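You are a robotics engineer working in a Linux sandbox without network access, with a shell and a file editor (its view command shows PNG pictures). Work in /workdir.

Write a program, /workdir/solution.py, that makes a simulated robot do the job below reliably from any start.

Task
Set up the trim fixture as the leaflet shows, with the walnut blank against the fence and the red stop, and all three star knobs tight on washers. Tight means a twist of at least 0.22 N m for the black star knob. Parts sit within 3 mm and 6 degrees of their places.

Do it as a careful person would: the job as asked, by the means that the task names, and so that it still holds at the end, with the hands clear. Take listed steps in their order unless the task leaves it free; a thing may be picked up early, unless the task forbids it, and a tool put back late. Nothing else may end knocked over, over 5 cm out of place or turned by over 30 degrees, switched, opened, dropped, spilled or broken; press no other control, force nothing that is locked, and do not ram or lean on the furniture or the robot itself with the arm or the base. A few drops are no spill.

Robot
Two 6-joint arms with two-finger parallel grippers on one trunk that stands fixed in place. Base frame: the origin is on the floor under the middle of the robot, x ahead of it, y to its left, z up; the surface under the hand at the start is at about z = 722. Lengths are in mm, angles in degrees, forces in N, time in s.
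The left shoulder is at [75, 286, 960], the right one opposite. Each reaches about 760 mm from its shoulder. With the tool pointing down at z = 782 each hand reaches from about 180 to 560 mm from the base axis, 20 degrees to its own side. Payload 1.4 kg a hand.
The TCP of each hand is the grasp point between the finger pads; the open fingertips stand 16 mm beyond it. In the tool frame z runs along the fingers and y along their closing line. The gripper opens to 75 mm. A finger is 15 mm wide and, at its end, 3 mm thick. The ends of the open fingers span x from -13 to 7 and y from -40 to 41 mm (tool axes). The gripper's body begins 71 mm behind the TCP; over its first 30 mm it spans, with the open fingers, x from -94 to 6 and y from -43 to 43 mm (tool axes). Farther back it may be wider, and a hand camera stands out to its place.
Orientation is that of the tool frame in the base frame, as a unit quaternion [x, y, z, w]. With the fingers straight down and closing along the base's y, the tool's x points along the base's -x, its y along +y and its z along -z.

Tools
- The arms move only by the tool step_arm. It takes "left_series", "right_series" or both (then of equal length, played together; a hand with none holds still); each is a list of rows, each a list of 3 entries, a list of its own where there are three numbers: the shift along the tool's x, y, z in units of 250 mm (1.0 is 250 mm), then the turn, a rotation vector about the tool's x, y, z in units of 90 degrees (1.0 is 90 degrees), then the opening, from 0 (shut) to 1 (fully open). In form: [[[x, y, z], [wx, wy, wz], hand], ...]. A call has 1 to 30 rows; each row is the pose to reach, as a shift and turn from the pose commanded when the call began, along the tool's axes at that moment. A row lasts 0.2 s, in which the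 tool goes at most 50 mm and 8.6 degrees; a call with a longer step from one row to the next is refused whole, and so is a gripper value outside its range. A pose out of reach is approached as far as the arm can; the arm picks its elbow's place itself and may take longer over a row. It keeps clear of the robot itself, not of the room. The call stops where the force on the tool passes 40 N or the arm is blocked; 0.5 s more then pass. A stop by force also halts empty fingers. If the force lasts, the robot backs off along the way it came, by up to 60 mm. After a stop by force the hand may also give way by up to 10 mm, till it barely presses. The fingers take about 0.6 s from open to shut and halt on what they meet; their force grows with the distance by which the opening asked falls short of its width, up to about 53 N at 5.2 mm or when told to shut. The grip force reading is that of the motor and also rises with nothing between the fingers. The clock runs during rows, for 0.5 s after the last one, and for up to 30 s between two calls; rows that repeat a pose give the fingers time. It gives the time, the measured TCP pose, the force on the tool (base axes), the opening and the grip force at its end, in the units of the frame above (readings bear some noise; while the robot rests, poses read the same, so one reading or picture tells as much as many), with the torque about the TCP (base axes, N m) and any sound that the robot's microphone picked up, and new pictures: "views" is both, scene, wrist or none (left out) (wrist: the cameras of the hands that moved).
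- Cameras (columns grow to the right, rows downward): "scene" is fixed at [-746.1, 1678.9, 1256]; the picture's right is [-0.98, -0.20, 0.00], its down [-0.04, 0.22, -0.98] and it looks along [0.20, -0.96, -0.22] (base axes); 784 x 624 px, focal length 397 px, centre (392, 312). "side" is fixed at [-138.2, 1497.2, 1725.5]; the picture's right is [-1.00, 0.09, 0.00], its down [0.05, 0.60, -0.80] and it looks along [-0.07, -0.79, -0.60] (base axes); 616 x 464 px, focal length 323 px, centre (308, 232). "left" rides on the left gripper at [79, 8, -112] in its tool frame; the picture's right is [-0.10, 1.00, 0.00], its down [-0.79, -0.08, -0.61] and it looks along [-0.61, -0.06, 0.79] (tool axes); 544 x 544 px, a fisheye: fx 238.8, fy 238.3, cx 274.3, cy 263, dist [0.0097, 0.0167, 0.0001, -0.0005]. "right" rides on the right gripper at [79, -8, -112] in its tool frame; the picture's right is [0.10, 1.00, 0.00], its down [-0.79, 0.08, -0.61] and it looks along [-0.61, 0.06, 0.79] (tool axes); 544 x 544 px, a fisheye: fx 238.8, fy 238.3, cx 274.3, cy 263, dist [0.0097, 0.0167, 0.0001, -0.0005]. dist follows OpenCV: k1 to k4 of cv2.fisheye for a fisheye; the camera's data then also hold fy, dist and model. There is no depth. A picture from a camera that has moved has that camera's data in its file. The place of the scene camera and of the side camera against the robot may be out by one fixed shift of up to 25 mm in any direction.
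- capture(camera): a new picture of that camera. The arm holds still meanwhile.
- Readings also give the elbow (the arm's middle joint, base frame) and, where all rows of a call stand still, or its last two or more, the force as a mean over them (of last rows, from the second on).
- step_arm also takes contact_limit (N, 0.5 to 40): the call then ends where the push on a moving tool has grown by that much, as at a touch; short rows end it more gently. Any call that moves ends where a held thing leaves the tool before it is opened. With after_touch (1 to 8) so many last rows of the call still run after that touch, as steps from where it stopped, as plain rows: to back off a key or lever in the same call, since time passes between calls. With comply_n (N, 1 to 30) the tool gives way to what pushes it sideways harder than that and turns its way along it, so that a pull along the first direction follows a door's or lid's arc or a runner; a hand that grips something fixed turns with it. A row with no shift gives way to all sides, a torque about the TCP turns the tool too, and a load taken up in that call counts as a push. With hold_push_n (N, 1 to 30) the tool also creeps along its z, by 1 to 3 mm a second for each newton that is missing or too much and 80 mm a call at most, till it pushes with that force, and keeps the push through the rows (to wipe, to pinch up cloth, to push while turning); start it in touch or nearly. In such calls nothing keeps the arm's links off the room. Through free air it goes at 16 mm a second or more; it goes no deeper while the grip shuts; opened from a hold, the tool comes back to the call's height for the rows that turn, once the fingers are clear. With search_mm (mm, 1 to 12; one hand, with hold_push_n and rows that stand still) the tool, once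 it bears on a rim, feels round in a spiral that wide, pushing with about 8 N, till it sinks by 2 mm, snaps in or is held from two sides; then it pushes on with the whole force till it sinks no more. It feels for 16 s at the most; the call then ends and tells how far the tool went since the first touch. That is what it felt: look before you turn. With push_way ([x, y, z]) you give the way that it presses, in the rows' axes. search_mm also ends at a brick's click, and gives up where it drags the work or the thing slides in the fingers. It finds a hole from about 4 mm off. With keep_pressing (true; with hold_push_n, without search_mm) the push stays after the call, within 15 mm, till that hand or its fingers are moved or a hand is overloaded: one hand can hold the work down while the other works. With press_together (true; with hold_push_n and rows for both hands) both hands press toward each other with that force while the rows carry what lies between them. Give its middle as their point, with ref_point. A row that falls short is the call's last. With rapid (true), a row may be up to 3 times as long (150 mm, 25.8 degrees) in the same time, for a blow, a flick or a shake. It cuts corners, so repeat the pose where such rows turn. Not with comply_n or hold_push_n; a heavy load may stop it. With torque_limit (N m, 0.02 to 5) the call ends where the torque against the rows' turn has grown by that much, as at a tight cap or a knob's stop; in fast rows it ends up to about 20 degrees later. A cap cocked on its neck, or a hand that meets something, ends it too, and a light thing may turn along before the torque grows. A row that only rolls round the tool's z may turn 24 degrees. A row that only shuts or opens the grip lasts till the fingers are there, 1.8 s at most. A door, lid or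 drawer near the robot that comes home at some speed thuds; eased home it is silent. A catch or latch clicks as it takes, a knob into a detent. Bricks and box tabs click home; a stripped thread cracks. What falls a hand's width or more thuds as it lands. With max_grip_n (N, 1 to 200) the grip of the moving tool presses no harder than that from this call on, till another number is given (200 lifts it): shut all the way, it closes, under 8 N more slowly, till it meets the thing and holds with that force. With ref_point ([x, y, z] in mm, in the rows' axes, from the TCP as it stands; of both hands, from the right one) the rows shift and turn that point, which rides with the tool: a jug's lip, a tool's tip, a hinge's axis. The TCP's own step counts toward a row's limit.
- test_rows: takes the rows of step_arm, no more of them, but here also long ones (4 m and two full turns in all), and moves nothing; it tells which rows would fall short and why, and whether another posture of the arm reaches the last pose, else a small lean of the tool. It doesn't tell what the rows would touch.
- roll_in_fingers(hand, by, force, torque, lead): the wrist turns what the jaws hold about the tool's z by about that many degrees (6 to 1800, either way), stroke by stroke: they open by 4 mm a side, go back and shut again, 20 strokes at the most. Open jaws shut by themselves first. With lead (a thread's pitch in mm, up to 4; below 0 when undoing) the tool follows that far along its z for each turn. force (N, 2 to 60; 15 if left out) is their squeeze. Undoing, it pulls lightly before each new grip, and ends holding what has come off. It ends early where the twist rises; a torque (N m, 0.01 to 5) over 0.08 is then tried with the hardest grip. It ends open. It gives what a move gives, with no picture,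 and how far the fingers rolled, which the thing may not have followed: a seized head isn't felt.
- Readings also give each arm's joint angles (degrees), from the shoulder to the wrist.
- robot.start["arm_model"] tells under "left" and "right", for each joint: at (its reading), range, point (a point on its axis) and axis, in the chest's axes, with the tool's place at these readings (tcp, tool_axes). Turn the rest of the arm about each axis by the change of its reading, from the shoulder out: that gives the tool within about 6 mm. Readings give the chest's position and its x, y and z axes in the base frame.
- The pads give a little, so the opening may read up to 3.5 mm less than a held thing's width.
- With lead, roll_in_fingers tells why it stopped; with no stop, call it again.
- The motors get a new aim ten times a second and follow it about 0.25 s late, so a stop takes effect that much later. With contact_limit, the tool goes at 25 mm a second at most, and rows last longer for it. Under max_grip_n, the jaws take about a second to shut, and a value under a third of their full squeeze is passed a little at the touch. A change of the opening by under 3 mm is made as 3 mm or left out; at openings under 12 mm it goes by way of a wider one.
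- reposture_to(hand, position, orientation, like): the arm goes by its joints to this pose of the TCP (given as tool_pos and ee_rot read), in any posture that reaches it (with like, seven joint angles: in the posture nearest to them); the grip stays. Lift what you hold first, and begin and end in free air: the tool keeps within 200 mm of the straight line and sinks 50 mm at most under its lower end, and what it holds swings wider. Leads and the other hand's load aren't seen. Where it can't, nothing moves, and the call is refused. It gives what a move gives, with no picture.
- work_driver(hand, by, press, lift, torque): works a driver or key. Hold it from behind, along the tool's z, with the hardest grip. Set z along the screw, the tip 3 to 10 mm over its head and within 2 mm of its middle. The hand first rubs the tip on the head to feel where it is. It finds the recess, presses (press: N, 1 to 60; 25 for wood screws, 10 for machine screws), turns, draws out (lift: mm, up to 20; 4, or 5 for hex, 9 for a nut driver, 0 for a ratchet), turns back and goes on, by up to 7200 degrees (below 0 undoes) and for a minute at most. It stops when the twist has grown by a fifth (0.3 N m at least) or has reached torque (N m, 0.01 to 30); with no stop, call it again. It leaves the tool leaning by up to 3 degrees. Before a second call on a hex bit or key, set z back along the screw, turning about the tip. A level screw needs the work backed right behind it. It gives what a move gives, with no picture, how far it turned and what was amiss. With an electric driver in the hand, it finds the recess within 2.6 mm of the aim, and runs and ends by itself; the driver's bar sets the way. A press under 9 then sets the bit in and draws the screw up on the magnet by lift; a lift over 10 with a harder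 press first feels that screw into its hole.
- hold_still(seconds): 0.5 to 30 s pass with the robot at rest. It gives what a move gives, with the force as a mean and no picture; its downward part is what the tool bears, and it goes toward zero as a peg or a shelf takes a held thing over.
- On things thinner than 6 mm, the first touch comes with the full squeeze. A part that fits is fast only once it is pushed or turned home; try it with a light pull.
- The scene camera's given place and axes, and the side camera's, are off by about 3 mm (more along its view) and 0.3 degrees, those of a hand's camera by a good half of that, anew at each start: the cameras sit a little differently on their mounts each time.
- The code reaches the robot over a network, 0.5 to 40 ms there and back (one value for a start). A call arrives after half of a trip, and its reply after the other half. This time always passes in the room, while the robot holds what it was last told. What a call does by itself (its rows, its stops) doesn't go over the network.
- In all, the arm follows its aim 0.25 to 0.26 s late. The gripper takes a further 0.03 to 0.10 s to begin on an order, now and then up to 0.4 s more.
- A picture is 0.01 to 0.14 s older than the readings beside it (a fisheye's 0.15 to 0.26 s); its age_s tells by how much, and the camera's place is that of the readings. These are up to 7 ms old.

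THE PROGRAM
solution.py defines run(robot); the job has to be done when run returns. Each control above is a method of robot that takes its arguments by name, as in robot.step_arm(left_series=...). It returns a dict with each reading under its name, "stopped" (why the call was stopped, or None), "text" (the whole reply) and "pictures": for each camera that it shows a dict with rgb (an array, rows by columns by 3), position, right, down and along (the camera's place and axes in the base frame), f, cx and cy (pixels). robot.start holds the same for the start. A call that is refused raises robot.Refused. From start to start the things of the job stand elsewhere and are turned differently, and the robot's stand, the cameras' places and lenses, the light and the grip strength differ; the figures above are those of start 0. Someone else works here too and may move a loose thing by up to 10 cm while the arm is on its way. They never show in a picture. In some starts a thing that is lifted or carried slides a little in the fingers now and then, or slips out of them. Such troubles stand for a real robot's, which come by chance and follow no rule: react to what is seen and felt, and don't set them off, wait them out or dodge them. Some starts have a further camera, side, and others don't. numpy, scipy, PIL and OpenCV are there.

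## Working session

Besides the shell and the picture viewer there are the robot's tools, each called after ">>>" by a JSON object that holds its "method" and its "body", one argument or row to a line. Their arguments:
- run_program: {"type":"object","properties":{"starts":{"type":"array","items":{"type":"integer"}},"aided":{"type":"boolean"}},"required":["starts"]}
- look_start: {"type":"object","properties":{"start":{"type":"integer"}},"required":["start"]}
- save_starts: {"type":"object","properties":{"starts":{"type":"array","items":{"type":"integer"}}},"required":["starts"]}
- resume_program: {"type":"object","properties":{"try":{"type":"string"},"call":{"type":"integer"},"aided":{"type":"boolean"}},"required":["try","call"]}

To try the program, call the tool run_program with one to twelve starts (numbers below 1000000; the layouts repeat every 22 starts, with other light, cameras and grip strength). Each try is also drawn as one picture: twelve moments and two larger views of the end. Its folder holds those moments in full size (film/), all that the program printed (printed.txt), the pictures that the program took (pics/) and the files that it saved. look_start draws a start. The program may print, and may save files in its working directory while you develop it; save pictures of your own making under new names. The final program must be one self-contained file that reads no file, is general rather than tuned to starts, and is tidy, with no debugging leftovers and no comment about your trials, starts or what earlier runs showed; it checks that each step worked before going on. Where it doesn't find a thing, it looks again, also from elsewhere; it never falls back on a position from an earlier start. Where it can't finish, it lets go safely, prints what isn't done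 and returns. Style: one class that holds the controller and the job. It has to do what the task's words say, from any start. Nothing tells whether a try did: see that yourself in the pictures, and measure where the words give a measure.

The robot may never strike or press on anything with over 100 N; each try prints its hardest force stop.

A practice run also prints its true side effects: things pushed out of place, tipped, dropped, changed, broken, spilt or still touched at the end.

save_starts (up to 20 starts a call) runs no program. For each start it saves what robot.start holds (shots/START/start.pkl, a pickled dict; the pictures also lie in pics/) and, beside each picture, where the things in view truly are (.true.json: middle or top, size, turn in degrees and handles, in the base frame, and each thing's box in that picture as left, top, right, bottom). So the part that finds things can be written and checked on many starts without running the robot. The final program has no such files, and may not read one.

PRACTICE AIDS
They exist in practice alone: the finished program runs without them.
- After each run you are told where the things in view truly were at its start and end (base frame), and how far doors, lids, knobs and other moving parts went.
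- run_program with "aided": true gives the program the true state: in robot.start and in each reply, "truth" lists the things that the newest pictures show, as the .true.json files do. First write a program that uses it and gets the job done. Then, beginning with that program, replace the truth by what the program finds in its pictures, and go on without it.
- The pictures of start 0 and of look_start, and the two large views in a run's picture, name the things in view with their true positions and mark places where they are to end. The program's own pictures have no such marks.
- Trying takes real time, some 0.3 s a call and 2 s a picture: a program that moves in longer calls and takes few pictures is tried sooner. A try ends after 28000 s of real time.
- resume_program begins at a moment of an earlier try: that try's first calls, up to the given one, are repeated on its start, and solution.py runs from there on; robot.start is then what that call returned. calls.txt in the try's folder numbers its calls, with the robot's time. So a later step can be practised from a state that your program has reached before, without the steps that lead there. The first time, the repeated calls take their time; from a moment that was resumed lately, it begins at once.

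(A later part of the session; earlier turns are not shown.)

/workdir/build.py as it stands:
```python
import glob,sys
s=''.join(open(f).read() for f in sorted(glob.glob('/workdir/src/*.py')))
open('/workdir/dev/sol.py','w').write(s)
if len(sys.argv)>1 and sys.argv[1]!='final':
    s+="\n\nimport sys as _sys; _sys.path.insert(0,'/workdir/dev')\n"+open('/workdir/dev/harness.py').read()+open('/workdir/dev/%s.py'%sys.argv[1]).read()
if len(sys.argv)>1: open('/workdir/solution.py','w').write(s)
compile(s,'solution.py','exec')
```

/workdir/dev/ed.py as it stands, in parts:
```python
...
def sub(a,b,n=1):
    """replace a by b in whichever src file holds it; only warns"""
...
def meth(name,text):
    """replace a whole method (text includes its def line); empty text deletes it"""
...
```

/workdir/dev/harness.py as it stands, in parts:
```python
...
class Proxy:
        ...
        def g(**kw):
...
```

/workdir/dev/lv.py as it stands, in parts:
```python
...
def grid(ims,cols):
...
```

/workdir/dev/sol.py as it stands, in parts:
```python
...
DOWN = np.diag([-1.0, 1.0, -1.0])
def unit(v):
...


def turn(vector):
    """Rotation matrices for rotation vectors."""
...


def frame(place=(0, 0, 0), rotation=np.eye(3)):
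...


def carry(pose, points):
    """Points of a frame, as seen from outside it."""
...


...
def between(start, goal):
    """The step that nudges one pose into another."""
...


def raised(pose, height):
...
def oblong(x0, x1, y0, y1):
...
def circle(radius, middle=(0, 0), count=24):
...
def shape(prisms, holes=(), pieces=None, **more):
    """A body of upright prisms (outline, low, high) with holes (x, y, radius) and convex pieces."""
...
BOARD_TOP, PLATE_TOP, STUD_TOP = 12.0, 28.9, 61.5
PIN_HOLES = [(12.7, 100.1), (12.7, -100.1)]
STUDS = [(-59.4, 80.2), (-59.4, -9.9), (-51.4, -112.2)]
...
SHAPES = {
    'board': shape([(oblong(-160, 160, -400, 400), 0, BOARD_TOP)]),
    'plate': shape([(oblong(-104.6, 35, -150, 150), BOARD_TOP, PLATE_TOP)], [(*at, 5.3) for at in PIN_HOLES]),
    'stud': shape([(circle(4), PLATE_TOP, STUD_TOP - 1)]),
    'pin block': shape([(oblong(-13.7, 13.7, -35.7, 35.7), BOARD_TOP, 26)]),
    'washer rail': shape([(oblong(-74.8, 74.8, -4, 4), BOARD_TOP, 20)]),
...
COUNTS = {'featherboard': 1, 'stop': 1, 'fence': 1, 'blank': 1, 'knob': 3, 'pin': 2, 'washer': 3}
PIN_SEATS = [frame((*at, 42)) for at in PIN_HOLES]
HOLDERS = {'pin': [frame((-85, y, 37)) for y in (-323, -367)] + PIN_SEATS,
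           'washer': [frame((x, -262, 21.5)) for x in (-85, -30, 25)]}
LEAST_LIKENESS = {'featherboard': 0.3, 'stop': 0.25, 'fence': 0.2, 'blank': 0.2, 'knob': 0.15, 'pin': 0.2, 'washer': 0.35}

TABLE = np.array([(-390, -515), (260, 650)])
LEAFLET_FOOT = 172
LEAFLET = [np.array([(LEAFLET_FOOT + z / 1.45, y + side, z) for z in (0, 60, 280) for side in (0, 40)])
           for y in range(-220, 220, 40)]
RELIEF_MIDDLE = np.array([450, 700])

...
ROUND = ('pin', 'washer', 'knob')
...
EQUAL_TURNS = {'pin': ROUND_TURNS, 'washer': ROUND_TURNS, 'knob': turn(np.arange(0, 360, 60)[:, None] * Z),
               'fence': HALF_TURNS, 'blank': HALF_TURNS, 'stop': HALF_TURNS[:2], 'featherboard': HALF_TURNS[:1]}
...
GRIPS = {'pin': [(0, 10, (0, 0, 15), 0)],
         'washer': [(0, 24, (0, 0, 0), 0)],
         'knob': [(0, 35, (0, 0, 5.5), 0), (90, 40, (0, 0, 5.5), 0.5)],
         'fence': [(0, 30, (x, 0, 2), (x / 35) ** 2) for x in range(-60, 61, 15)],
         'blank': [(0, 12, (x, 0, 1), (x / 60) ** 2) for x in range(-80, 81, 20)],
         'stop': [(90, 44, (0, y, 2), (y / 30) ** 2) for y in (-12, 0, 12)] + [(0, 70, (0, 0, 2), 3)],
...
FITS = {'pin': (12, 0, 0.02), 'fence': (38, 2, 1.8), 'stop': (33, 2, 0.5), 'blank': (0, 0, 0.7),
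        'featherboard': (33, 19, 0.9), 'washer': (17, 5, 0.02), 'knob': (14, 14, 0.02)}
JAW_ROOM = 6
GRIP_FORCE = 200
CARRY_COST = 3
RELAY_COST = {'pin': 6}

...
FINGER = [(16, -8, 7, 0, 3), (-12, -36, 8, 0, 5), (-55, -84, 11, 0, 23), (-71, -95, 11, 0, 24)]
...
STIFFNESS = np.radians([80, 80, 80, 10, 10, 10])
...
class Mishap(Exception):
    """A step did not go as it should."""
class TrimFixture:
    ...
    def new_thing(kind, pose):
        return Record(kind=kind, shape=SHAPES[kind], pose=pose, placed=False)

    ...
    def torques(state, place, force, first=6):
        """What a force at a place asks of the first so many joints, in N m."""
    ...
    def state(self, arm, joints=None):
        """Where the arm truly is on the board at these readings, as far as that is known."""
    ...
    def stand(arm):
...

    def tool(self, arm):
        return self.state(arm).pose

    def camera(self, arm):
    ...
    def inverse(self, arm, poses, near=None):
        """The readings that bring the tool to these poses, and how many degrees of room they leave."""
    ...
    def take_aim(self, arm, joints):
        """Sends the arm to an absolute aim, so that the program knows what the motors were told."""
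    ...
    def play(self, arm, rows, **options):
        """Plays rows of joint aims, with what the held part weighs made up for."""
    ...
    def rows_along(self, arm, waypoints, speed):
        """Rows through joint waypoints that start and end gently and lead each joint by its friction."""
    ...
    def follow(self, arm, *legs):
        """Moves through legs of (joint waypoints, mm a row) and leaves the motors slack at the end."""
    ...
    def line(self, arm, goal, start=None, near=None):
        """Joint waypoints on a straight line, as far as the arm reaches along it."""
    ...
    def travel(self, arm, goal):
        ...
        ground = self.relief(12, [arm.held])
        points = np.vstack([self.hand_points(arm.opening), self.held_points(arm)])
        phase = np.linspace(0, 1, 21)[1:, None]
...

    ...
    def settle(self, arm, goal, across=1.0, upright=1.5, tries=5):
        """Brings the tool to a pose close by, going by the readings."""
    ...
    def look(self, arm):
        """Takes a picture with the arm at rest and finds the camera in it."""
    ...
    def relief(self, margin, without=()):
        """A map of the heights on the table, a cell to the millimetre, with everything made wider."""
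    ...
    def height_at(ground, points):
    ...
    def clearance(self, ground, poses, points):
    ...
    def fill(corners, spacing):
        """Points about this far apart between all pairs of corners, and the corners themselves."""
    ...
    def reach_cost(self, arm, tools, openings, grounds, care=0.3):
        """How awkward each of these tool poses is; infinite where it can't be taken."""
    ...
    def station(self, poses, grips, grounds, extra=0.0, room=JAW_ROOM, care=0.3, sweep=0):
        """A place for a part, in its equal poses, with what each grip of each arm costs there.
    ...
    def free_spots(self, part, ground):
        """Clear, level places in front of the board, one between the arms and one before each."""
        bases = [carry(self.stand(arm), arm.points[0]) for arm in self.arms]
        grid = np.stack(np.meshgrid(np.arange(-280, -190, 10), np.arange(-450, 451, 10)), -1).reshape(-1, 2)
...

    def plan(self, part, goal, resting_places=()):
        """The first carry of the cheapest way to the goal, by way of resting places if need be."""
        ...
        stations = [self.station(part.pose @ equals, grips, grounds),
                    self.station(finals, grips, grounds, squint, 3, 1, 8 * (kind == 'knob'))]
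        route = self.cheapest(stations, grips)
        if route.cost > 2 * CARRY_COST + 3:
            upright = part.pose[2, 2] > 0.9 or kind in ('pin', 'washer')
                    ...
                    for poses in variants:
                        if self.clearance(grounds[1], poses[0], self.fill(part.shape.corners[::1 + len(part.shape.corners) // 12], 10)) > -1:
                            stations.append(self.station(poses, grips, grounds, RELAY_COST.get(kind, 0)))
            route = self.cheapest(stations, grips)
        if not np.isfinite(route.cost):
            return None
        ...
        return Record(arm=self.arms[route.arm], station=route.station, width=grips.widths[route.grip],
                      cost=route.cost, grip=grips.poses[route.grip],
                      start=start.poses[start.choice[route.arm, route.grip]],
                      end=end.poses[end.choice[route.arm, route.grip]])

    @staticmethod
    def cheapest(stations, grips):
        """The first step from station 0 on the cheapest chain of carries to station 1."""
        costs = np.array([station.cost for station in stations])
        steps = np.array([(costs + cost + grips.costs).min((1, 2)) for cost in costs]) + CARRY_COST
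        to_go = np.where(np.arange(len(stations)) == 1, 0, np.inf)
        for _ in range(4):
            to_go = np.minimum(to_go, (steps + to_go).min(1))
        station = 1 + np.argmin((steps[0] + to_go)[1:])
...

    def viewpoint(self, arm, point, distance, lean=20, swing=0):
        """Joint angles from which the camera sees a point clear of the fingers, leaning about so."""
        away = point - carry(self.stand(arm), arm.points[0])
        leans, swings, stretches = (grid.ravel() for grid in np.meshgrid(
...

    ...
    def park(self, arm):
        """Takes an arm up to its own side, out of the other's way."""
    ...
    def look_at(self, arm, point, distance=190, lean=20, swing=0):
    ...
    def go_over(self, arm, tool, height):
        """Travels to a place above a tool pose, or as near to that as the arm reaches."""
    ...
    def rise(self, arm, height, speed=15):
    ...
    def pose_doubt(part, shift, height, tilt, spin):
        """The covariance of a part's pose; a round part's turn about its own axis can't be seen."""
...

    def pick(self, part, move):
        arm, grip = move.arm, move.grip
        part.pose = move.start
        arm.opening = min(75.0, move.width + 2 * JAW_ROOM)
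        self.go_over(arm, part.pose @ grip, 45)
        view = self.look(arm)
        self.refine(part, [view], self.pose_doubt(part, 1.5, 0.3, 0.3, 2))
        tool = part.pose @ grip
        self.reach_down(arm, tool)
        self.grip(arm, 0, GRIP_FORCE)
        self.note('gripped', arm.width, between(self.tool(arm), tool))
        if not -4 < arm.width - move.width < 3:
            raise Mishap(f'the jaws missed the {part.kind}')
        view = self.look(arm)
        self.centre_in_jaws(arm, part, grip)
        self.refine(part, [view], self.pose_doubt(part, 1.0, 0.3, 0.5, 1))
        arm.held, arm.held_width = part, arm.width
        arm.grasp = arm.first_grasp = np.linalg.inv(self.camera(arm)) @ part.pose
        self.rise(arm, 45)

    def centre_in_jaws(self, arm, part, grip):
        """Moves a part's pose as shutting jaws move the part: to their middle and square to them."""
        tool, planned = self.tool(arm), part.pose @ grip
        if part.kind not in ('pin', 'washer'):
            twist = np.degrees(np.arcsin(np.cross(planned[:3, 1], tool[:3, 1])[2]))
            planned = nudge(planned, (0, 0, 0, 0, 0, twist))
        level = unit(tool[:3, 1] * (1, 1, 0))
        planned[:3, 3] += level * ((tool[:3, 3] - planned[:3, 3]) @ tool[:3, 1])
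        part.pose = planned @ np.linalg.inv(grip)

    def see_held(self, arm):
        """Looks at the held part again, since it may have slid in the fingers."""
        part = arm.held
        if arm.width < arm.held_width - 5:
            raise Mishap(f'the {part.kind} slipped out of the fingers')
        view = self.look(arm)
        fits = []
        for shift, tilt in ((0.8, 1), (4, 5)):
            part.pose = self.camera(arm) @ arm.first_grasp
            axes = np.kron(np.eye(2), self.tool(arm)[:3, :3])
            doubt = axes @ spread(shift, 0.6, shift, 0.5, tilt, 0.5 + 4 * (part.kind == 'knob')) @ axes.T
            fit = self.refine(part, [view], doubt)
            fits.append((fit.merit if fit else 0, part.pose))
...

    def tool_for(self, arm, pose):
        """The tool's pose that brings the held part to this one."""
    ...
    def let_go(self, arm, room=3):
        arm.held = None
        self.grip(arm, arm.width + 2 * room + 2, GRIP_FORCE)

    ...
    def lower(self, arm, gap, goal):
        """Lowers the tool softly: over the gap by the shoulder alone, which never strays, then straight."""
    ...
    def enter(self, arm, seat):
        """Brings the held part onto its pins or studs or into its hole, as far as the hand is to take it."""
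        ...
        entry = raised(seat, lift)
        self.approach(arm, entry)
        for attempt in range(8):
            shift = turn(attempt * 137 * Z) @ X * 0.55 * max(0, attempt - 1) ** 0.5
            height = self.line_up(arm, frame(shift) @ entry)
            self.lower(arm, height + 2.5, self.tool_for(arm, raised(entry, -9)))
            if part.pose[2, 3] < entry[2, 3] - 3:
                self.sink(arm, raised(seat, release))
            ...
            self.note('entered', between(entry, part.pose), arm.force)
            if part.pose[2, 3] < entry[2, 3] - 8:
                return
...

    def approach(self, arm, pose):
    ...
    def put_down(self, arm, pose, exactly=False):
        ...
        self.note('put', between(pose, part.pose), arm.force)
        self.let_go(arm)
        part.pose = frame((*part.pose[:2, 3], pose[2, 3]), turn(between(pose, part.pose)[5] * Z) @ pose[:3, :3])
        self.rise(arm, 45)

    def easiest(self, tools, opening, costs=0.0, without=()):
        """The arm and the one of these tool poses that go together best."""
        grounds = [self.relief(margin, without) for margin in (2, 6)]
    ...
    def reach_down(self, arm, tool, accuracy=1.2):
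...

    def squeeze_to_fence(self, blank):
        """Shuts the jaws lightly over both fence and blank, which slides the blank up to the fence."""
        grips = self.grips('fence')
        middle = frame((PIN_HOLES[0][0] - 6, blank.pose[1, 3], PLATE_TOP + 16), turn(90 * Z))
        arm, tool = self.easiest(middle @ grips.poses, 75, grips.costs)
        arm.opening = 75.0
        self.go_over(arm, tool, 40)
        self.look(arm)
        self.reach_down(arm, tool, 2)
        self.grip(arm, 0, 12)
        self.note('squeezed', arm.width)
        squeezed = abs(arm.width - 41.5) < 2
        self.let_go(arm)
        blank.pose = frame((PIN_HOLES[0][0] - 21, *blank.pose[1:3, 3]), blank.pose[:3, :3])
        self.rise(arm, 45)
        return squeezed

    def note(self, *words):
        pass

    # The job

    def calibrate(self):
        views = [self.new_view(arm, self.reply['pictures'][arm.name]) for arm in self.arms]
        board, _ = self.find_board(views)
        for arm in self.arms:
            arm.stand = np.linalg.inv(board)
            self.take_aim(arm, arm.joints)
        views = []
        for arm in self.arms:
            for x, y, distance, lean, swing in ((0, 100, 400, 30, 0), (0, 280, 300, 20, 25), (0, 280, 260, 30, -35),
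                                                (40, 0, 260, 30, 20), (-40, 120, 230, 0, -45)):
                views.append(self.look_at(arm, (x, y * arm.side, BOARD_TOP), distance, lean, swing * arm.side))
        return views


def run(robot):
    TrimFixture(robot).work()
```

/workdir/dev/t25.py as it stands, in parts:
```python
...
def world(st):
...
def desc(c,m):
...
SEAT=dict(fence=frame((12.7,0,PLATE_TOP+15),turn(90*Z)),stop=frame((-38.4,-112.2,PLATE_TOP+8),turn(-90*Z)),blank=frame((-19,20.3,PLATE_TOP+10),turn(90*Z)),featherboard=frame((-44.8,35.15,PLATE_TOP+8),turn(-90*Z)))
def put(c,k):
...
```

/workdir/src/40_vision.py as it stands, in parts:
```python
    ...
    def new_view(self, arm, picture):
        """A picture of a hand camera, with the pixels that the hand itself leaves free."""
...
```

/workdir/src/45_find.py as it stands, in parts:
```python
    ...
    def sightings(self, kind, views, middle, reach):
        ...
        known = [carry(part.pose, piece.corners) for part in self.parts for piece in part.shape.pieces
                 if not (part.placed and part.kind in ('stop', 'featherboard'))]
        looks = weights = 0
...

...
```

```bash
cd /workdir; export OMP_NUM_THREADS=1 OPENBLAS_NUM_THREADS=1; cp -r src /tmp/src_bak1; PYTHONPATH=dev python3 - <<'E'
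from ed import *
sub("""PIN_SEATS = [frame((*at, 42)) for at in PIN_HOLES]
""","""PIN_SEATS = [frame((*at, 42)) for at in PIN_HOLES]
SEATS = {'pin': PIN_SEATS,
         'fence': [frame((12.7, 0, PLATE_TOP + 15), turn(90 * Z))],
         'stop': [frame((-38.4, -112.2, PLATE_TOP + 8), turn(-90 * Z))],
         'blank': [frame((-8.3, 19.8, PLATE_TOP + 10), turn(90 * Z))],
         'featherboard': [frame((-44.8, 35.15, PLATE_TOP + 8), turn(-90 * Z))],
         'washer': [frame((*at, PLATE_TOP + 17.5)) for at in STUDS],
         'knob': [frame((*at, PLATE_TOP + 31)) for at in STUDS]}
BESIDE_FENCE = frame((-10.7, -0.8, 0))
""")
sub("LEAST_LIKENESS = {'featherboard': 0.3, 'stop': 0.25, 'fence': 0.2, 'blank': 0.2, 'knob': 0.15, 'pin': 0.2, 'washer': 0.35}",
    "LEAST_LIKENESS = {'featherboard': 0.25, 'stop': 0.25, 'fence': 0.2, 'blank': 0.2, 'knob': 0.18, 'pin': 0.18,\n                  'washer': 0.33}")
sub("'knob': (14, 14, 0.02)}","'knob': (14, 7.4, 0.02)}")
sub("""CARRY_COST = 3
""","""PITCH = 1.25
TIGHT = 0.5
CARRY_COST = 3
""")
sub("""return Record(kind=kind, shape=SHAPES[kind], pose=pose, placed=False)""","""return Record(kind=kind, shape=SHAPES[kind], pose=pose, placed=False, tries=0)""")
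# finding
open('src/45_find.py','a').write('''    def close_views(self, place):
        """Pictures of a place from two sides, by the nearer hand."""
        for arm in sorted(self.arms, key=lambda arm: np.linalg.norm(self.base(arm) - place)):
            views = [self.look_at(arm, place, 200, 15, swing) for swing in (-25, 25)]
            views = [view for view in views if view and view.located]
            if views:
                return views
        return []

    def drop_record(self, part):
        self.parts = [other for other in self.parts if other is not part]

    def fetch(self, kind, goal):
        """A loose part of this kind, freshly seen: where it was last, or else anywhere on the table."""
        place, tries = HOLDERS.get(kind, [goal])[0][:3, 3], 0
        known = [part for part in self.loose() if part.kind == kind]
        if known:
            last = min(known, key=lambda part: np.linalg.norm((part.pose - goal)[:3, 3]) + 400 * part.tries)
            place, tries = last.pose[:3, 3] * (1, 1, 0) + 25 * Z, last.tries
            self.drop_record(last)
        others = np.stack(np.meshgrid((-270, -80, 90), np.arange(-440, 441, 220), [BOARD_TOP]), -1).reshape(-1, 3)
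        for at in [place, *sorted(others, key=lambda other: np.linalg.norm(other - place))]:
            missing = COUNTS[kind] - sum(part.kind == kind for part in self.parts)
            found = self.find(kind, self.close_views(at), missing, at, 150 + SHAPES[kind].radius)
            self.note('fetch', kind, at, [(round(part.likeness, 2), part.pose[:3, 3].round(1).tolist()) for part in found])
            if found:
                self.parts += found
                part = min(found, key=lambda part: np.linalg.norm(part.pose[:3, 3] - at))
                part.tries = tries
                return part if np.linalg.norm((part.pose[:3, 3] - at)[:2]) < 60 else self.fetch(kind, part.pose)
        raise Mishap(f'no loose {kind} is to be seen')

''')
sub("""    def tool(self, arm):
""","""    def base(self, arm):
        return carry(self.stand(arm), arm.points[0])

    def tool(self, arm):
""")
sub("bases = [carry(self.stand(arm), arm.points[0]) for arm in self.arms]","bases = [self.base(arm) for arm in self.arms]")
sub("away = point - carry(self.stand(arm), arm.points[0])","away = point - self.base(arm)")
sub("def plan(self, part, goal, resting_places=()):","def plan(self, part, goal, resting_places=(), direct=True):")
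sub("3, 1, 8 * (kind == 'knob'))]\n        route = self.cheapest(stations, grips)\n        if route.cost > 2 * CARRY_COST + 3:",
    "3, 1, 4 * (kind == 'knob'))]\n        route = self.cheapest(stations, grips, direct)\n        if route.cost > 2 * CARRY_COST + 3:")
sub("""                        if self.clearance(grounds[1], poses[0], self.fill(part.shape.corners[::1 + len(part.shape.corners) // 12], 10)) > -1:
                            stations.append(self.station(poses, grips, grounds, RELAY_COST.get(kind, 0)))
            route = self.cheapest(stations, grips)
""","""                        if self.clearance(grounds[1], poses[0], self.body(part)) > -1:
                            stations.append(self.station(poses, grips, grounds, RELAY_COST.get(kind, 0)))
            route = self.cheapest(stations, grips, direct)
""")
sub("""cost=route.cost, grip=grips.poses[route.grip],
""","""cost=route.cost, grip=grips.poses[route.grip],
                      strain=start.cost[route.arm, route.grip] + grips.costs[route.grip],
""")
sub("def cheapest(stations, grips):","def cheapest(stations, grips, direct):")
sub("""+ CARRY_COST
        to_go""","""+ CARRY_COST
        if not direct:
            steps[0, 1] = np.inf
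        to_go""")
meth('held_points','''
    def body(self, part):
        """Points all over a part, in its own frame."""
        return np.vstack([self.fill(piece.corners[::1 + len(piece.corners) // 12], 10) for piece in part.shape.pieces])

    def held_points(self, arm):
        if not arm.held:
            return np.zeros((0, 3))
        return carry(np.linalg.inv(self.tool(arm)) @ arm.held.pose, self.body(arm.held))
''')
meth('pick','''
    def pick(self, part, move):
        arm, grip = move.arm, move.grip
        part.pose = move.start
        part.tries += 1
        arm.opening = min(75.0, move.width + 2 * JAW_ROOM)
        self.go_over(arm, part.pose @ grip, 45)
        self.confirm(part, self.look(arm))
        tool = part.pose @ grip
        self.reach_down(arm, tool)
        self.grip(arm, 0)
        self.note('gripped', arm.width, between(self.tool(arm), tool))
        if not -4 < arm.width - move.width < 3:
            raise Mishap(f'the jaws missed the {part.kind}')
        view = self.look(arm)
        arm.origin = part.pose
        self.centre_in_jaws(arm, part, grip)
        self.refine(part, [view], self.pose_doubt(part, 1.0, 0.3, 0.5, 1))
        arm.held, arm.held_width = part, arm.width
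        arm.grasp = arm.first_grasp = np.linalg.inv(self.camera(arm)) @ part.pose
        self.rise(arm, 45)

    def confirm(self, part, view):
        """Makes sure that a part still lies where it was seen; each further try at it asks for less."""
        likeness = self.likeness(part, [view], self.refine(part, [view], self.pose_doubt(part, 1.5, 0.3, 0.3, 2)))
        self.note('hover', part.kind, likeness)
        if likeness < LEAST_LIKENESS[part.kind] * 0.7 ** part.tries:
            raise Mishap(f'the {part.kind} is no longer where it was')
''')
sub("self.grip(arm, arm.width + 2 * room + 2, GRIP_FORCE)","self.grip(arm, arm.width + 2 * room + 2)")
sub("GRIP_FORCE = 200\n","")
sub("""            self.lower(arm, height + 2.5, self.tool_for(arm, raised(entry, -9)))
""","""            self.lower(arm, height + 2.5, self.tool_for(arm, raised(entry, max(-9, release - lift - 1))))
""")
sub("if part.pose[2, 3] < entry[2, 3] - 8:","if part.pose[2, 3] < entry[2, 3] - min(8, lift - release - 2):")
sub("""        self.approach(arm, entry)
        for attempt""","""        self.approach(arm, entry)
        if self.inverse(arm, self.tool_for(arm, raised(seat, release)))[1] < 0:
            raise Mishap(f'the {part.kind} sits too badly in the fingers')
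        for attempt""")
sub("""        self.let_go(arm)
        part.pose = frame((*part.pose[:2, 3], pose[2, 3]), turn(between(pose, part.pose)[5] * Z) @ pose[:3, :3])
        self.rise(arm, 45)
""","""        self.let_go(arm)
        part.pose = frame((*part.pose[:2, 3], pose[2, 3]), turn(between(pose, part.pose)[5] * Z) @ pose[:3, :3])
        self.rise(arm, 45)

    def set_aside(self, arm, pose):
        """Leaves the held part in a resting place, which for a pin may be a hole."""
        part = arm.held
        if part.kind == 'pin' and any(np.linalg.norm((hole - pose)[:3, 3]) < 4 for hole in HOLDERS['pin']):
            self.enter(arm, pose)
            self.let_go(arm)
            self.rise(arm, 45)
        else:
            self.put_down(arm, pose)
''')
""".replace("''')\n",""))
meth('easiest','''
    def easiest(self, paths, opening, costs=0.0, without=()):
        """The arm and the one of these paths of tool poses that go together best, if any do."""
        grounds = [self.relief(margin, without) for margin in (2, 6)]
        tools = paths.reshape(-1, 4, 4)
        costs = np.array([self.reach_cost(arm, tools, np.full(len(tools), opening), grounds)
                          .reshape(len(paths), -1).max(1) + costs for arm in self.arms])
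        arm, path = np.unravel_index(costs.argmin(), costs.shape)
        return Record(arm=self.arms[arm], path=paths[path], cost=costs.min()) if np.isfinite(costs.min()) else None
''')
meth('squeeze_to_fence','''
    def squeeze_to_fence(self, blank):
        """Shuts the jaws lightly over both fence and blank, which slides the blank up to the fence."""
        grips = self.grips('fence')
        middle = frame((PIN_HOLES[0][0] - 6, blank.pose[1, 3], PLATE_TOP + 16), turn(90 * Z))
        way = self.easiest(middle @ grips.poses, 75, grips.costs)
        if not way:
            raise Mishap('neither hand can span the fence and the blank')
        arm = way.arm
        arm.opening = 75.0
        self.go_over(arm, way.path, 40)
        self.look(arm)
        self.reach_down(arm, way.path, 2)
        self.grip(arm, 0, 12)
        self.note('squeezed', arm.width)
        self.let_go(arm)
        self.rise(arm, 45)
        return arm

    def way_to_press(self, part, shift, costs=0.0):
        """How a hand best sets the tip of its shut fingers on a part's top and moves it by a shift."""
        up = np.eye(3)[np.abs(part.pose[2, :3]).argmax()]
        up = up * np.sign(part.pose[2, :3] @ up)
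        spots = np.array([point for _, _, point, _ in GRIPS[part.kind]]) * (1 - np.abs(up))
        spots = carry(part.pose, spots + up * (part.shape.corners @ up).max())
        yaws, leans, rolls = (grid.reshape(-1, 1) for grid in np.meshgrid(
            np.arange(-60, 61, 20), np.arange(0, 56, 5), np.arange(-60, 61, 30)))
        rotations = turn(yaws * Z) @ turn(-leans * Y) @ turn(rolls * Z) @ DOWN
        corners = carry(frame(rotation=rotations), self.finger_tips())
        lowest = corners[..., 2:] < corners[..., 2:].min(1, keepdims=True) + 0.01
        tips = (corners * lowest).sum(1) / lowest.sum(1)
        places = (spots[:, None] - tips)[:, :, None] + np.linspace(0, 1, 3)[:, None] * shift
        paths = frame(places, rotations[:, None]).reshape(-1, 3, 4, 4)
        return self.easiest(paths, 0, np.repeat(costs(spots), len(rotations)), [part])

    @staticmethod
    def finger_tips():
        z, x0, x1, _, thickness = FINGER[0]
        return np.c_[oblong(x0, x1, -thickness, thickness), np.full(4, z)]

    def press(self, part, way, force=8):
        """Bears on a part with the fingertips along a path, by aiming the soft joints so far beyond it."""
        arm, start, end = way.arm, way.path[0], way.path[-1]
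        arm.opening = 0.0
        self.go_over(arm, start, 30)
        self.confirm(part, self.look(arm))
        self.reach_down(arm, raised(start, 1), 2)
        push = force * (0.4 * unit((end - start)[:3, 3]) - Z)
        first = self.inverse(arm, start, arm.joints)[0]
        rows = np.array([first] * 4 + self.rows_along(arm, [first, *self.line(arm, end, start)], 4))
        states = self.state(arm, rows)
        lead = self.torques(states, carry(states.pose, (0, 0, 16)), push) / STIFFNESS
        share = np.minimum(1, np.arange(1, len(rows) + 1) / 4)[:, None]
        last = rows[-1] + lead[-1]
        self.play(arm, [*(rows + lead * share), last, last])
        self.note('pressed', between(end, self.tool(arm)), arm.force)
        self.play(arm, [arm.joints] * 2)
        self.rise(arm, 45)
        part.pose = frame((end - start)[:3, 3]) @ part.pose

    def way_to_drag(self, part):
        """How to draw a part that lies too awkwardly for the jaws to a better place close by."""
        grips, equals = self.grips(part.kind), frame(rotation=EQUAL_TURNS[part.kind])
        ground, *grounds = (self.relief(margin, [part]) for margin in (0, 2, 6))
        body = self.body(part)
        body = carry(part.pose, body - 1.5 * np.sign(body))
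        level = self.height_at(ground, body).max()
        bases = np.array([self.base(arm)[:2] for arm in self.arms])
        choices = []
        for direction in circle(1, count=16):
            shifts = np.arange(5, 111, 5)[:, None] * np.r_[direction, 0]
            blocked = self.height_at(ground, body + shifts[:, None]).max(1) > level + 2
            for shift in shifts[:max(0, np.argmax(np.r_[blocked, True]) - 1)][:2:-6]:
                pose = frame(shift) @ part.pose
                before, after = (np.linalg.norm(bases - at[:2, 3], axis=1).min() for at in (part.pose, pose))
                if after < max(before - 8, 450):
                    cost = (self.station(pose @ equals, grips, grounds).cost + grips.costs).min()
                    step_down = self.height_at(ground, pose[:3, 3]) < level - 2
                    choices.append((min(cost, 12) + max(after, 450) / 30 + 3 * step_down, shift))

        def awkwardness(spots):
            overhang = self.height_at(ground, spots) < level - 2
            return 2 * overhang + (np.linalg.norm((spots - part.pose[:3, 3])[:, :2], axis=1) / 45) ** 2

        ways = (self.way_to_press(part, shift, awkwardness) for _, shift in sorted(choices, key=lambda pair: pair[0]))
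        return next(filter(None, ways), None)
''')
sub("def way_to_press(self, part, shift, costs=0.0):","def way_to_press(self, part, shift, costs):")
E
cat > src/65_knob.py <<'E'
    # Knobs

    @staticmethod
    def swung(pose, axis, angles):
        """A pose turned about the upright line through a point."""
        return frame(axis, turn(np.asarray(angles, float)[..., None] * Z)) @ frame(-axis) @ pose

    def swing(self, arm, tool, axis, start, end, speed):
        poses = self.swung(tool, axis, np.linspace(start, end, 2 + int(abs(end - start) / 12))[1:])
        joints, room = self.inverse(arm, poses)
        self.follow(arm, (joints[room >= 0] if room.max() >= 0 else [arm.joints], speed))

    def start_thread(self, arm, seat):
        """Gives the knob that has just dropped over its stud a first turn before the hand leaves it."""
        knob = arm.held
        tool = self.tool_for(arm, frame((*seat[:2, 3], knob.pose[2, 3] - 1), seat[:3, :3]))
        self.swing(arm, tool, seat[:3, 3], 0, -60, 30)
        self.let_go(arm, 8)
        knob.pose = raised(seat, FITS['knob'][1])

    def way_to_screw(self, knob):
        """The arm, the grip on the knob's flats and the widest swing with which it can be turned."""
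        grips = self.grips('knob')
        tools = frame(knob.pose[:3, 3]) @ grips.poses
        usable = (grips.widths < 37) & (tools[:, 2, 2] < -0.75) & (tools[:, 1, 1] > 0)
        ways = []
        for sweep in (120, 60):
            angles = np.arange(-30, 151, 15)[:, None] - np.linspace(0, sweep, 5)
            paths = self.swung(tools[usable, None, None], knob.pose[:3, 3], angles).reshape(-1, 5, 4, 4)
            way = self.easiest(paths, 54, np.repeat(grips.costs[usable], len(angles)) + 3 * (sweep < 120), [knob])
            if way:
                way.sweep = sweep
                ways.append(way)
        if not ways:
            raise Mishap('neither hand can turn the knob')
        return min(ways, key=lambda way: way.cost)

    def screw_down(self, knob, seat):
        """Turns a knob stroke by stroke, in small steps near its seat, until its twist shows it tight."""
        way = self.way_to_screw(knob)
        arm, axis = way.arm, seat[:3, 3]
        grip = frame(-knob.pose[2, 3] * Z) @ way.path[0]
        facing = np.degrees(np.arctan2(-grip[0, 1], grip[1, 1]))
        self.note('screw', arm.name, way.sweep, way.cost, facing, np.degrees(np.arccos(-grip[2, 2])))
        arm.opening = 54.0
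        self.go_over(arm, way.path[0], 30)
        angle, unseen, stalled = None, np.inf, 0
        for _ in range(60):
            if unseen > 3 or knob.pose[2, 3] < seat[2, 3] + 1.6:
                expected = knob.pose[2, 3]
                self.see_knob(knob, seat, self.look(arm))
                stalled += unseen < 5 and knob.pose[2, 3] > expected + 0.8
                unseen = 0
            tool = raised(grip, knob.pose[2, 3])
            start = (np.degrees(np.arctan2(knob.pose[1, 0], knob.pose[0, 0])) - facing + 52) % 60 - 52
            if angle is None:
                self.reach_down(arm, self.swung(tool, axis, start), 1.5)
            else:
                self.swing(arm, tool, axis, angle, start, 80)
                self.settle(arm, self.swung(tool, axis, start), 1.5, 1.5)
            self.grip(arm, 0, 18)
            if not 31 < arm.width < 42:
                raise Mishap('the jaws missed the knob')
            careful = stalled or knob.pose[2, 3] < seat[2, 3] + 1.1
            steps = np.linspace(start, -way.sweep, 2 + int((start + way.sweep) / (13 if careful else 65)))
            for before, angle in zip(steps, steps[1:]):
                self.swing(arm, tool, axis, before, angle, 40)
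                twist = self.reply[arm.name + '_torque'][2]
                if twist > TIGHT:
                    break
            self.note('stroke', start, angle, knob.pose[2, 3], arm.width, twist, arm.force)
            self.grip(arm, 54)
            knob.pose = raised(self.swung(knob.pose, axis, angle - start), (angle - start) / 360 * PITCH)
            unseen += 1
            if twist > TIGHT and careful:
                self.rise(arm, 45)
                return arm
            if twist > TIGHT:
                unseen, stalled = np.inf, stalled + 1
            if stalled > 3:
                break
        raise Mishap('the knob does not come tight')

    def see_knob(self, knob, seat, view):
        """Measures how high a knob stands on its stud and how it is turned."""
        start, fits = knob.pose, []
        for angle in (0, -20, 20):
            knob.pose = self.swung(start, seat[:3, 3], angle)
            fit = self.refine(knob, [view], self.pose_doubt(knob, 0.3, 1.2, 0.3, 6))
            fits.append((self.likeness(knob, [view], fit), knob.pose))
        likeness, pose = max(fits, key=lambda pair: pair[0])
        self.note('knob', likeness, between(start, pose))
        knob.pose = frame((*seat[:2, 3], pose[2, 3]), turn(np.degrees(np.arctan2(pose[1, 0], pose[0, 0])) * Z))

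E
cat > src/70_job.py <<'E'
    # The job

    def survey(self):
        """Finds the board, lets both arms learn their errors from it, and finds the parts."""
        views = [self.new_view(arm, self.reply['pictures'][arm.name]) for arm in self.arms]
        board, _ = self.find_board(views)
        for arm in self.arms:
            arm.stand = np.linalg.inv(board)
            self.take_aim(arm, arm.joints)
        views = []
        for arm in self.arms:
            for x, y, distance, lean, swing in ((0, 100, 400, 30, 0), (0, 280, 300, 20, 25), (0, 280, 260, 30, -35),
                                                (40, 0, 260, 30, 20), (-40, 120, 230, 0, -45)):
                views.append(self.look_at(arm, (x, y * arm.side, BOARD_TOP), distance, lean, swing * arm.side))
        views = [view for view in views if view and view.located]
        if any(sum(view.arm is arm for view in views) < 3 for arm in self.arms):
            raise Mishap('the board was not found')
        self.parts = []
        for kind, count in COUNTS.items():
            self.parts += self.find(kind, views, count)
        self.note('survey', [(part.kind[:2], round(part.likeness, 2)) for part in self.parts])

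    def take(self, part, goal, resting_places=(), direct=True):
        """Picks a part up for its next carry, after drawing it within easy reach if need be."""
        for drags in range(5):
            move = self.plan(part, goal, resting_places, direct)
            self.note('PLAN', part.kind, *((move.arm.name, move.cost, move.strain, move.station) if move else ()))
            if move and move.strain < 5 + 2 * drags:
                break
            way = self.way_to_drag(part) if drags < 4 else None
            if not way:
                break
            self.note('DRAG', way.arm.name, way.cost, way.path[0][:3, 3], way.path[-1][:3, 3], way.path[0][:3, 2])
            self.press(part, way)
            part = self.fetch(part.kind, part.pose)
        if not move:
            part.tries += 1
            raise Mishap(f'neither hand can take the {part.kind}')
        self.pick(part, move)
        return move

    def make_handy(self, kind):
        """Brings a part to the front if the fence, once set, would keep the hands from it."""
        goal = raised(SEATS[kind][0], FITS[kind][1])
        part = self.fetch(kind, goal)
        self.fixed.append(self.new_thing('fence', SEATS['fence'][0]))
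        move = self.plan(part, goal)
        self.fixed.pop()
        if not move or move.strain > 4:
            move = self.take(part, goal, direct=False)
            self.set_aside(move.arm, move.end)

    def fit(self, kind, seat):
        """Brings a part of this kind to its seat, by way of resting places if need be."""
        release = FITS[kind][1]
        goal = BESIDE_FENCE @ seat if kind == 'blank' else raised(seat, release)
        holes = [hole for hole in PIN_SEATS if kind == 'pin' and hole is not seat
                 and all(np.linalg.norm((part.pose - hole)[:2, 3]) > 20 for part in self.parts)]
        near = goal
        for _ in range(6):
            move = self.take(self.fetch(kind, near), goal, holes)
            arm, part, near, holes = move.arm, move.arm.held, move.end, ()
            if move.station == 1:
                break
            self.set_aside(arm, move.end)
            part.tries = 0
        else:
            raise Mishap(f'the {kind} does not come within reach of its seat')
        seat = frame(seat[:3, 3], move.end[:3, :3])
        if kind == 'blank':
            self.put_down(arm, move.end, exactly=True)
            arm = self.squeeze_to_fence(part)
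        else:
            self.enter(arm, seat)
            if kind == 'knob':
                self.start_thread(arm, seat)
                seat = part.pose
            else:
                self.let_go(arm)
            self.rise(arm, 45)
        self.check_seat(part, seat, [self.look(arm)])
        part.placed = True
        return part

    def misfit(self, part, seat, views):
        """How far the pictures show a part off its seat, in mm or like degrees; infinite if it isn't there."""
        fits = []
        for height in np.arange(0, FITS[part.kind][0] + 1, 4):
            part.pose = raised(seat, height)
            slack = 2.5 if part.kind == 'blank' else 0.6
            fit = self.refine(part, views, self.pose_doubt(part, slack, 1.6, 1.5, 2 + 10 * (part.kind == 'knob')))
            fits.append((self.likeness(part, views, fit) * (1 if height else 1.15), part.pose))
        likeness, part.pose = max(fits, key=lambda pair: pair[0])
        error = between(seat, part.pose)
        self.note('SEAT', part.kind, likeness, error)
        if likeness < LEAST_LIKENESS[part.kind]:
            return np.inf
        return max(np.linalg.norm(error[:3]), np.abs(error[3:5 if part.kind in ROUND else 6]).max() / 2)

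    def check_seat(self, part, seat, views):
        """Makes sure that a part is home, and presses it down if it has stuck on the way."""
        if self.misfit(part, seat, views) < 2:
            return
        for force in (8, 16, None):
            misfit = self.misfit(part, seat, self.close_views(seat[:3, 3]))
            if misfit < 2.6:
                return
            stuck = misfit < np.inf and part.pose[2, 3] > seat[2, 3] + 1.5 and part.kind != 'washer'
            way = self.way_to_press(part, 0 * Z, lambda spots: -spots[:, 2]) if stuck and force else None
            if not way:
                break
            self.press(part, way, force)
        raise Mishap(f'the {part.kind} is not on its seat')

    def tighten(self, knob, seat):
        arm = self.screw_down(knob, seat)
        self.check_seat(knob, frame(seat[:3, 3], knob.pose[:3, :3]), [self.look(arm)])

    def recover(self):
        """Puts back what a hand still holds after a mishap, and takes the hands up."""
        for arm in self.arms:
            if arm.held and arm.width > arm.held_width - 5:
                self.rise(arm, 35)
                self.set_aside(arm, arm.origin)
            if arm.held or arm.opening == 0:
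                self.let_go(arm)
            if self.tool(arm)[2, 3] < 70:
                self.rise(arm, 45)

    def attempt(self, step, *arguments):
        """Does a step, and after a mishap does it again."""
        for _ in range(7):
            try:
                self.recover()
                return step(*arguments)
            except (Mishap, self.robot.Refused) as mishap:
                print(f'Trying again, since {mishap}.')
                self.note('MISHAP', mishap)
        raise Mishap('it went wrong too often')

    def work(self):
        steps = [(kind, seat) for kind in SEATS for seat in SEATS[kind]]
        try:
            self.attempt(self.survey)
            self.attempt(self.make_handy, 'stop')
            while steps:
                kind, seat = steps[0]
                self.mark('%d' % (12 - len(steps)))
                part = self.attempt(self.fit, kind, seat)
                if kind == 'knob':
                    self.attempt(self.tighten, part, seat)
                steps.pop(0)
            print('The trim fixture is set up.')
        except Mishap as mishap:
            print(f'Gave up, since {mishap}. Not done: {", ".join(kind for kind, _ in steps)}.')
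        for arm in self.arms:
            self.park(arm)

    def mark(self, name):
        pass


E
python3 build.py; cd dev; cat > t30.py <<'E'
from t25 import *
import sys
def dd(c,w): return 'none' if not w else '%s c%.1f sh%s tilt%d roll%d'%(w.arm.name[0],w.cost,(w.path[-1]-w.path[0])[:2,3].round().astype(int).tolist(),np.degrees(np.arccos(-w.path[0][2,2])),np.degrees(np.arcsin(w.path[0][2,1])))
def take(c,p,goal,direct):
    o=[]
    for drags in range(5):
        t0=time.time(); m=c.plan(p,goal,(),direct); o.append(desc(c,m)+(' s%.1f'%m.strain if m else '')+' %.0fs'%(time.time()-t0))
        if m and m.strain<5+2*drags: break
        t0=time.time(); w=c.way_to_drag(p) if drags<4 else None; o.append('DRAG '+dd(c,w)+' %.0fs'%(time.time()-t0))
        if not w: break
        p.pose=frame((w.path[-1]-w.path[0])[:3,3])@p.pose
    return ' > '.join(o)
for st in map(int,sys.argv[1:]):
    c=world(st); g=lambda k:[t for t in c.parts if t.kind==k][0]; s=g('stop'); goal=raised(SEAT['stop'],2)
    c.fixed.append(c.new_thing('fence',SEATS['fence'][0])); m=c.plan(s,goal); c.fixed.pop()
    print(st,'stop', 'ok '+desc(c,m) if m and m.strain<=4 else take(c,s,goal,False))
    for k in ('pin','fence','stop','blank'): put(c,k)
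    print('   fb',take(c,g('featherboard'),raised(SEAT['featherboard'],19),True),flush=True)
E
(python3 t30.py 0 1 2 3 4 5 6 7 8 9 10 >/tmp/o1 2>&1 & python3 t30.py 11 12 13 14 15 16 17 18 19 20 21 >/tmp/o2 2>&1; wait); cat /tmp/o1 /tmp/o2
```

```text
Traceback (most recent call last):
  File "/workdir/dev/t30.py", line 15, in <module>
    c.fixed.append(c.new_thing('fence',SEATS['fence'][0])); m=c.plan(s,goal); c.fixed.pop()
                                       ^^^^^
NameError: name 'SEATS' is not defined. Did you mean: 'SEAT'?
Traceback (most recent call last):
  File "/workdir/dev/t30.py", line 15, in <module>
    c.fixed.append(c.new_thing('fence',SEATS['fence'][0])); m=c.plan(s,goal); c.fixed.pop()
                                       ^^^^^
NameError: name 'SEATS' is not defined. Did you mean: 'SEAT'?  File "<stdin>", line 137
    ""","""        self.let_go(arm)
        ^^^^^^^^^^^^^^^^^^^^^^^^^^^
SyntaxError: invalid syntax. Perhaps you forgot a comma?
```

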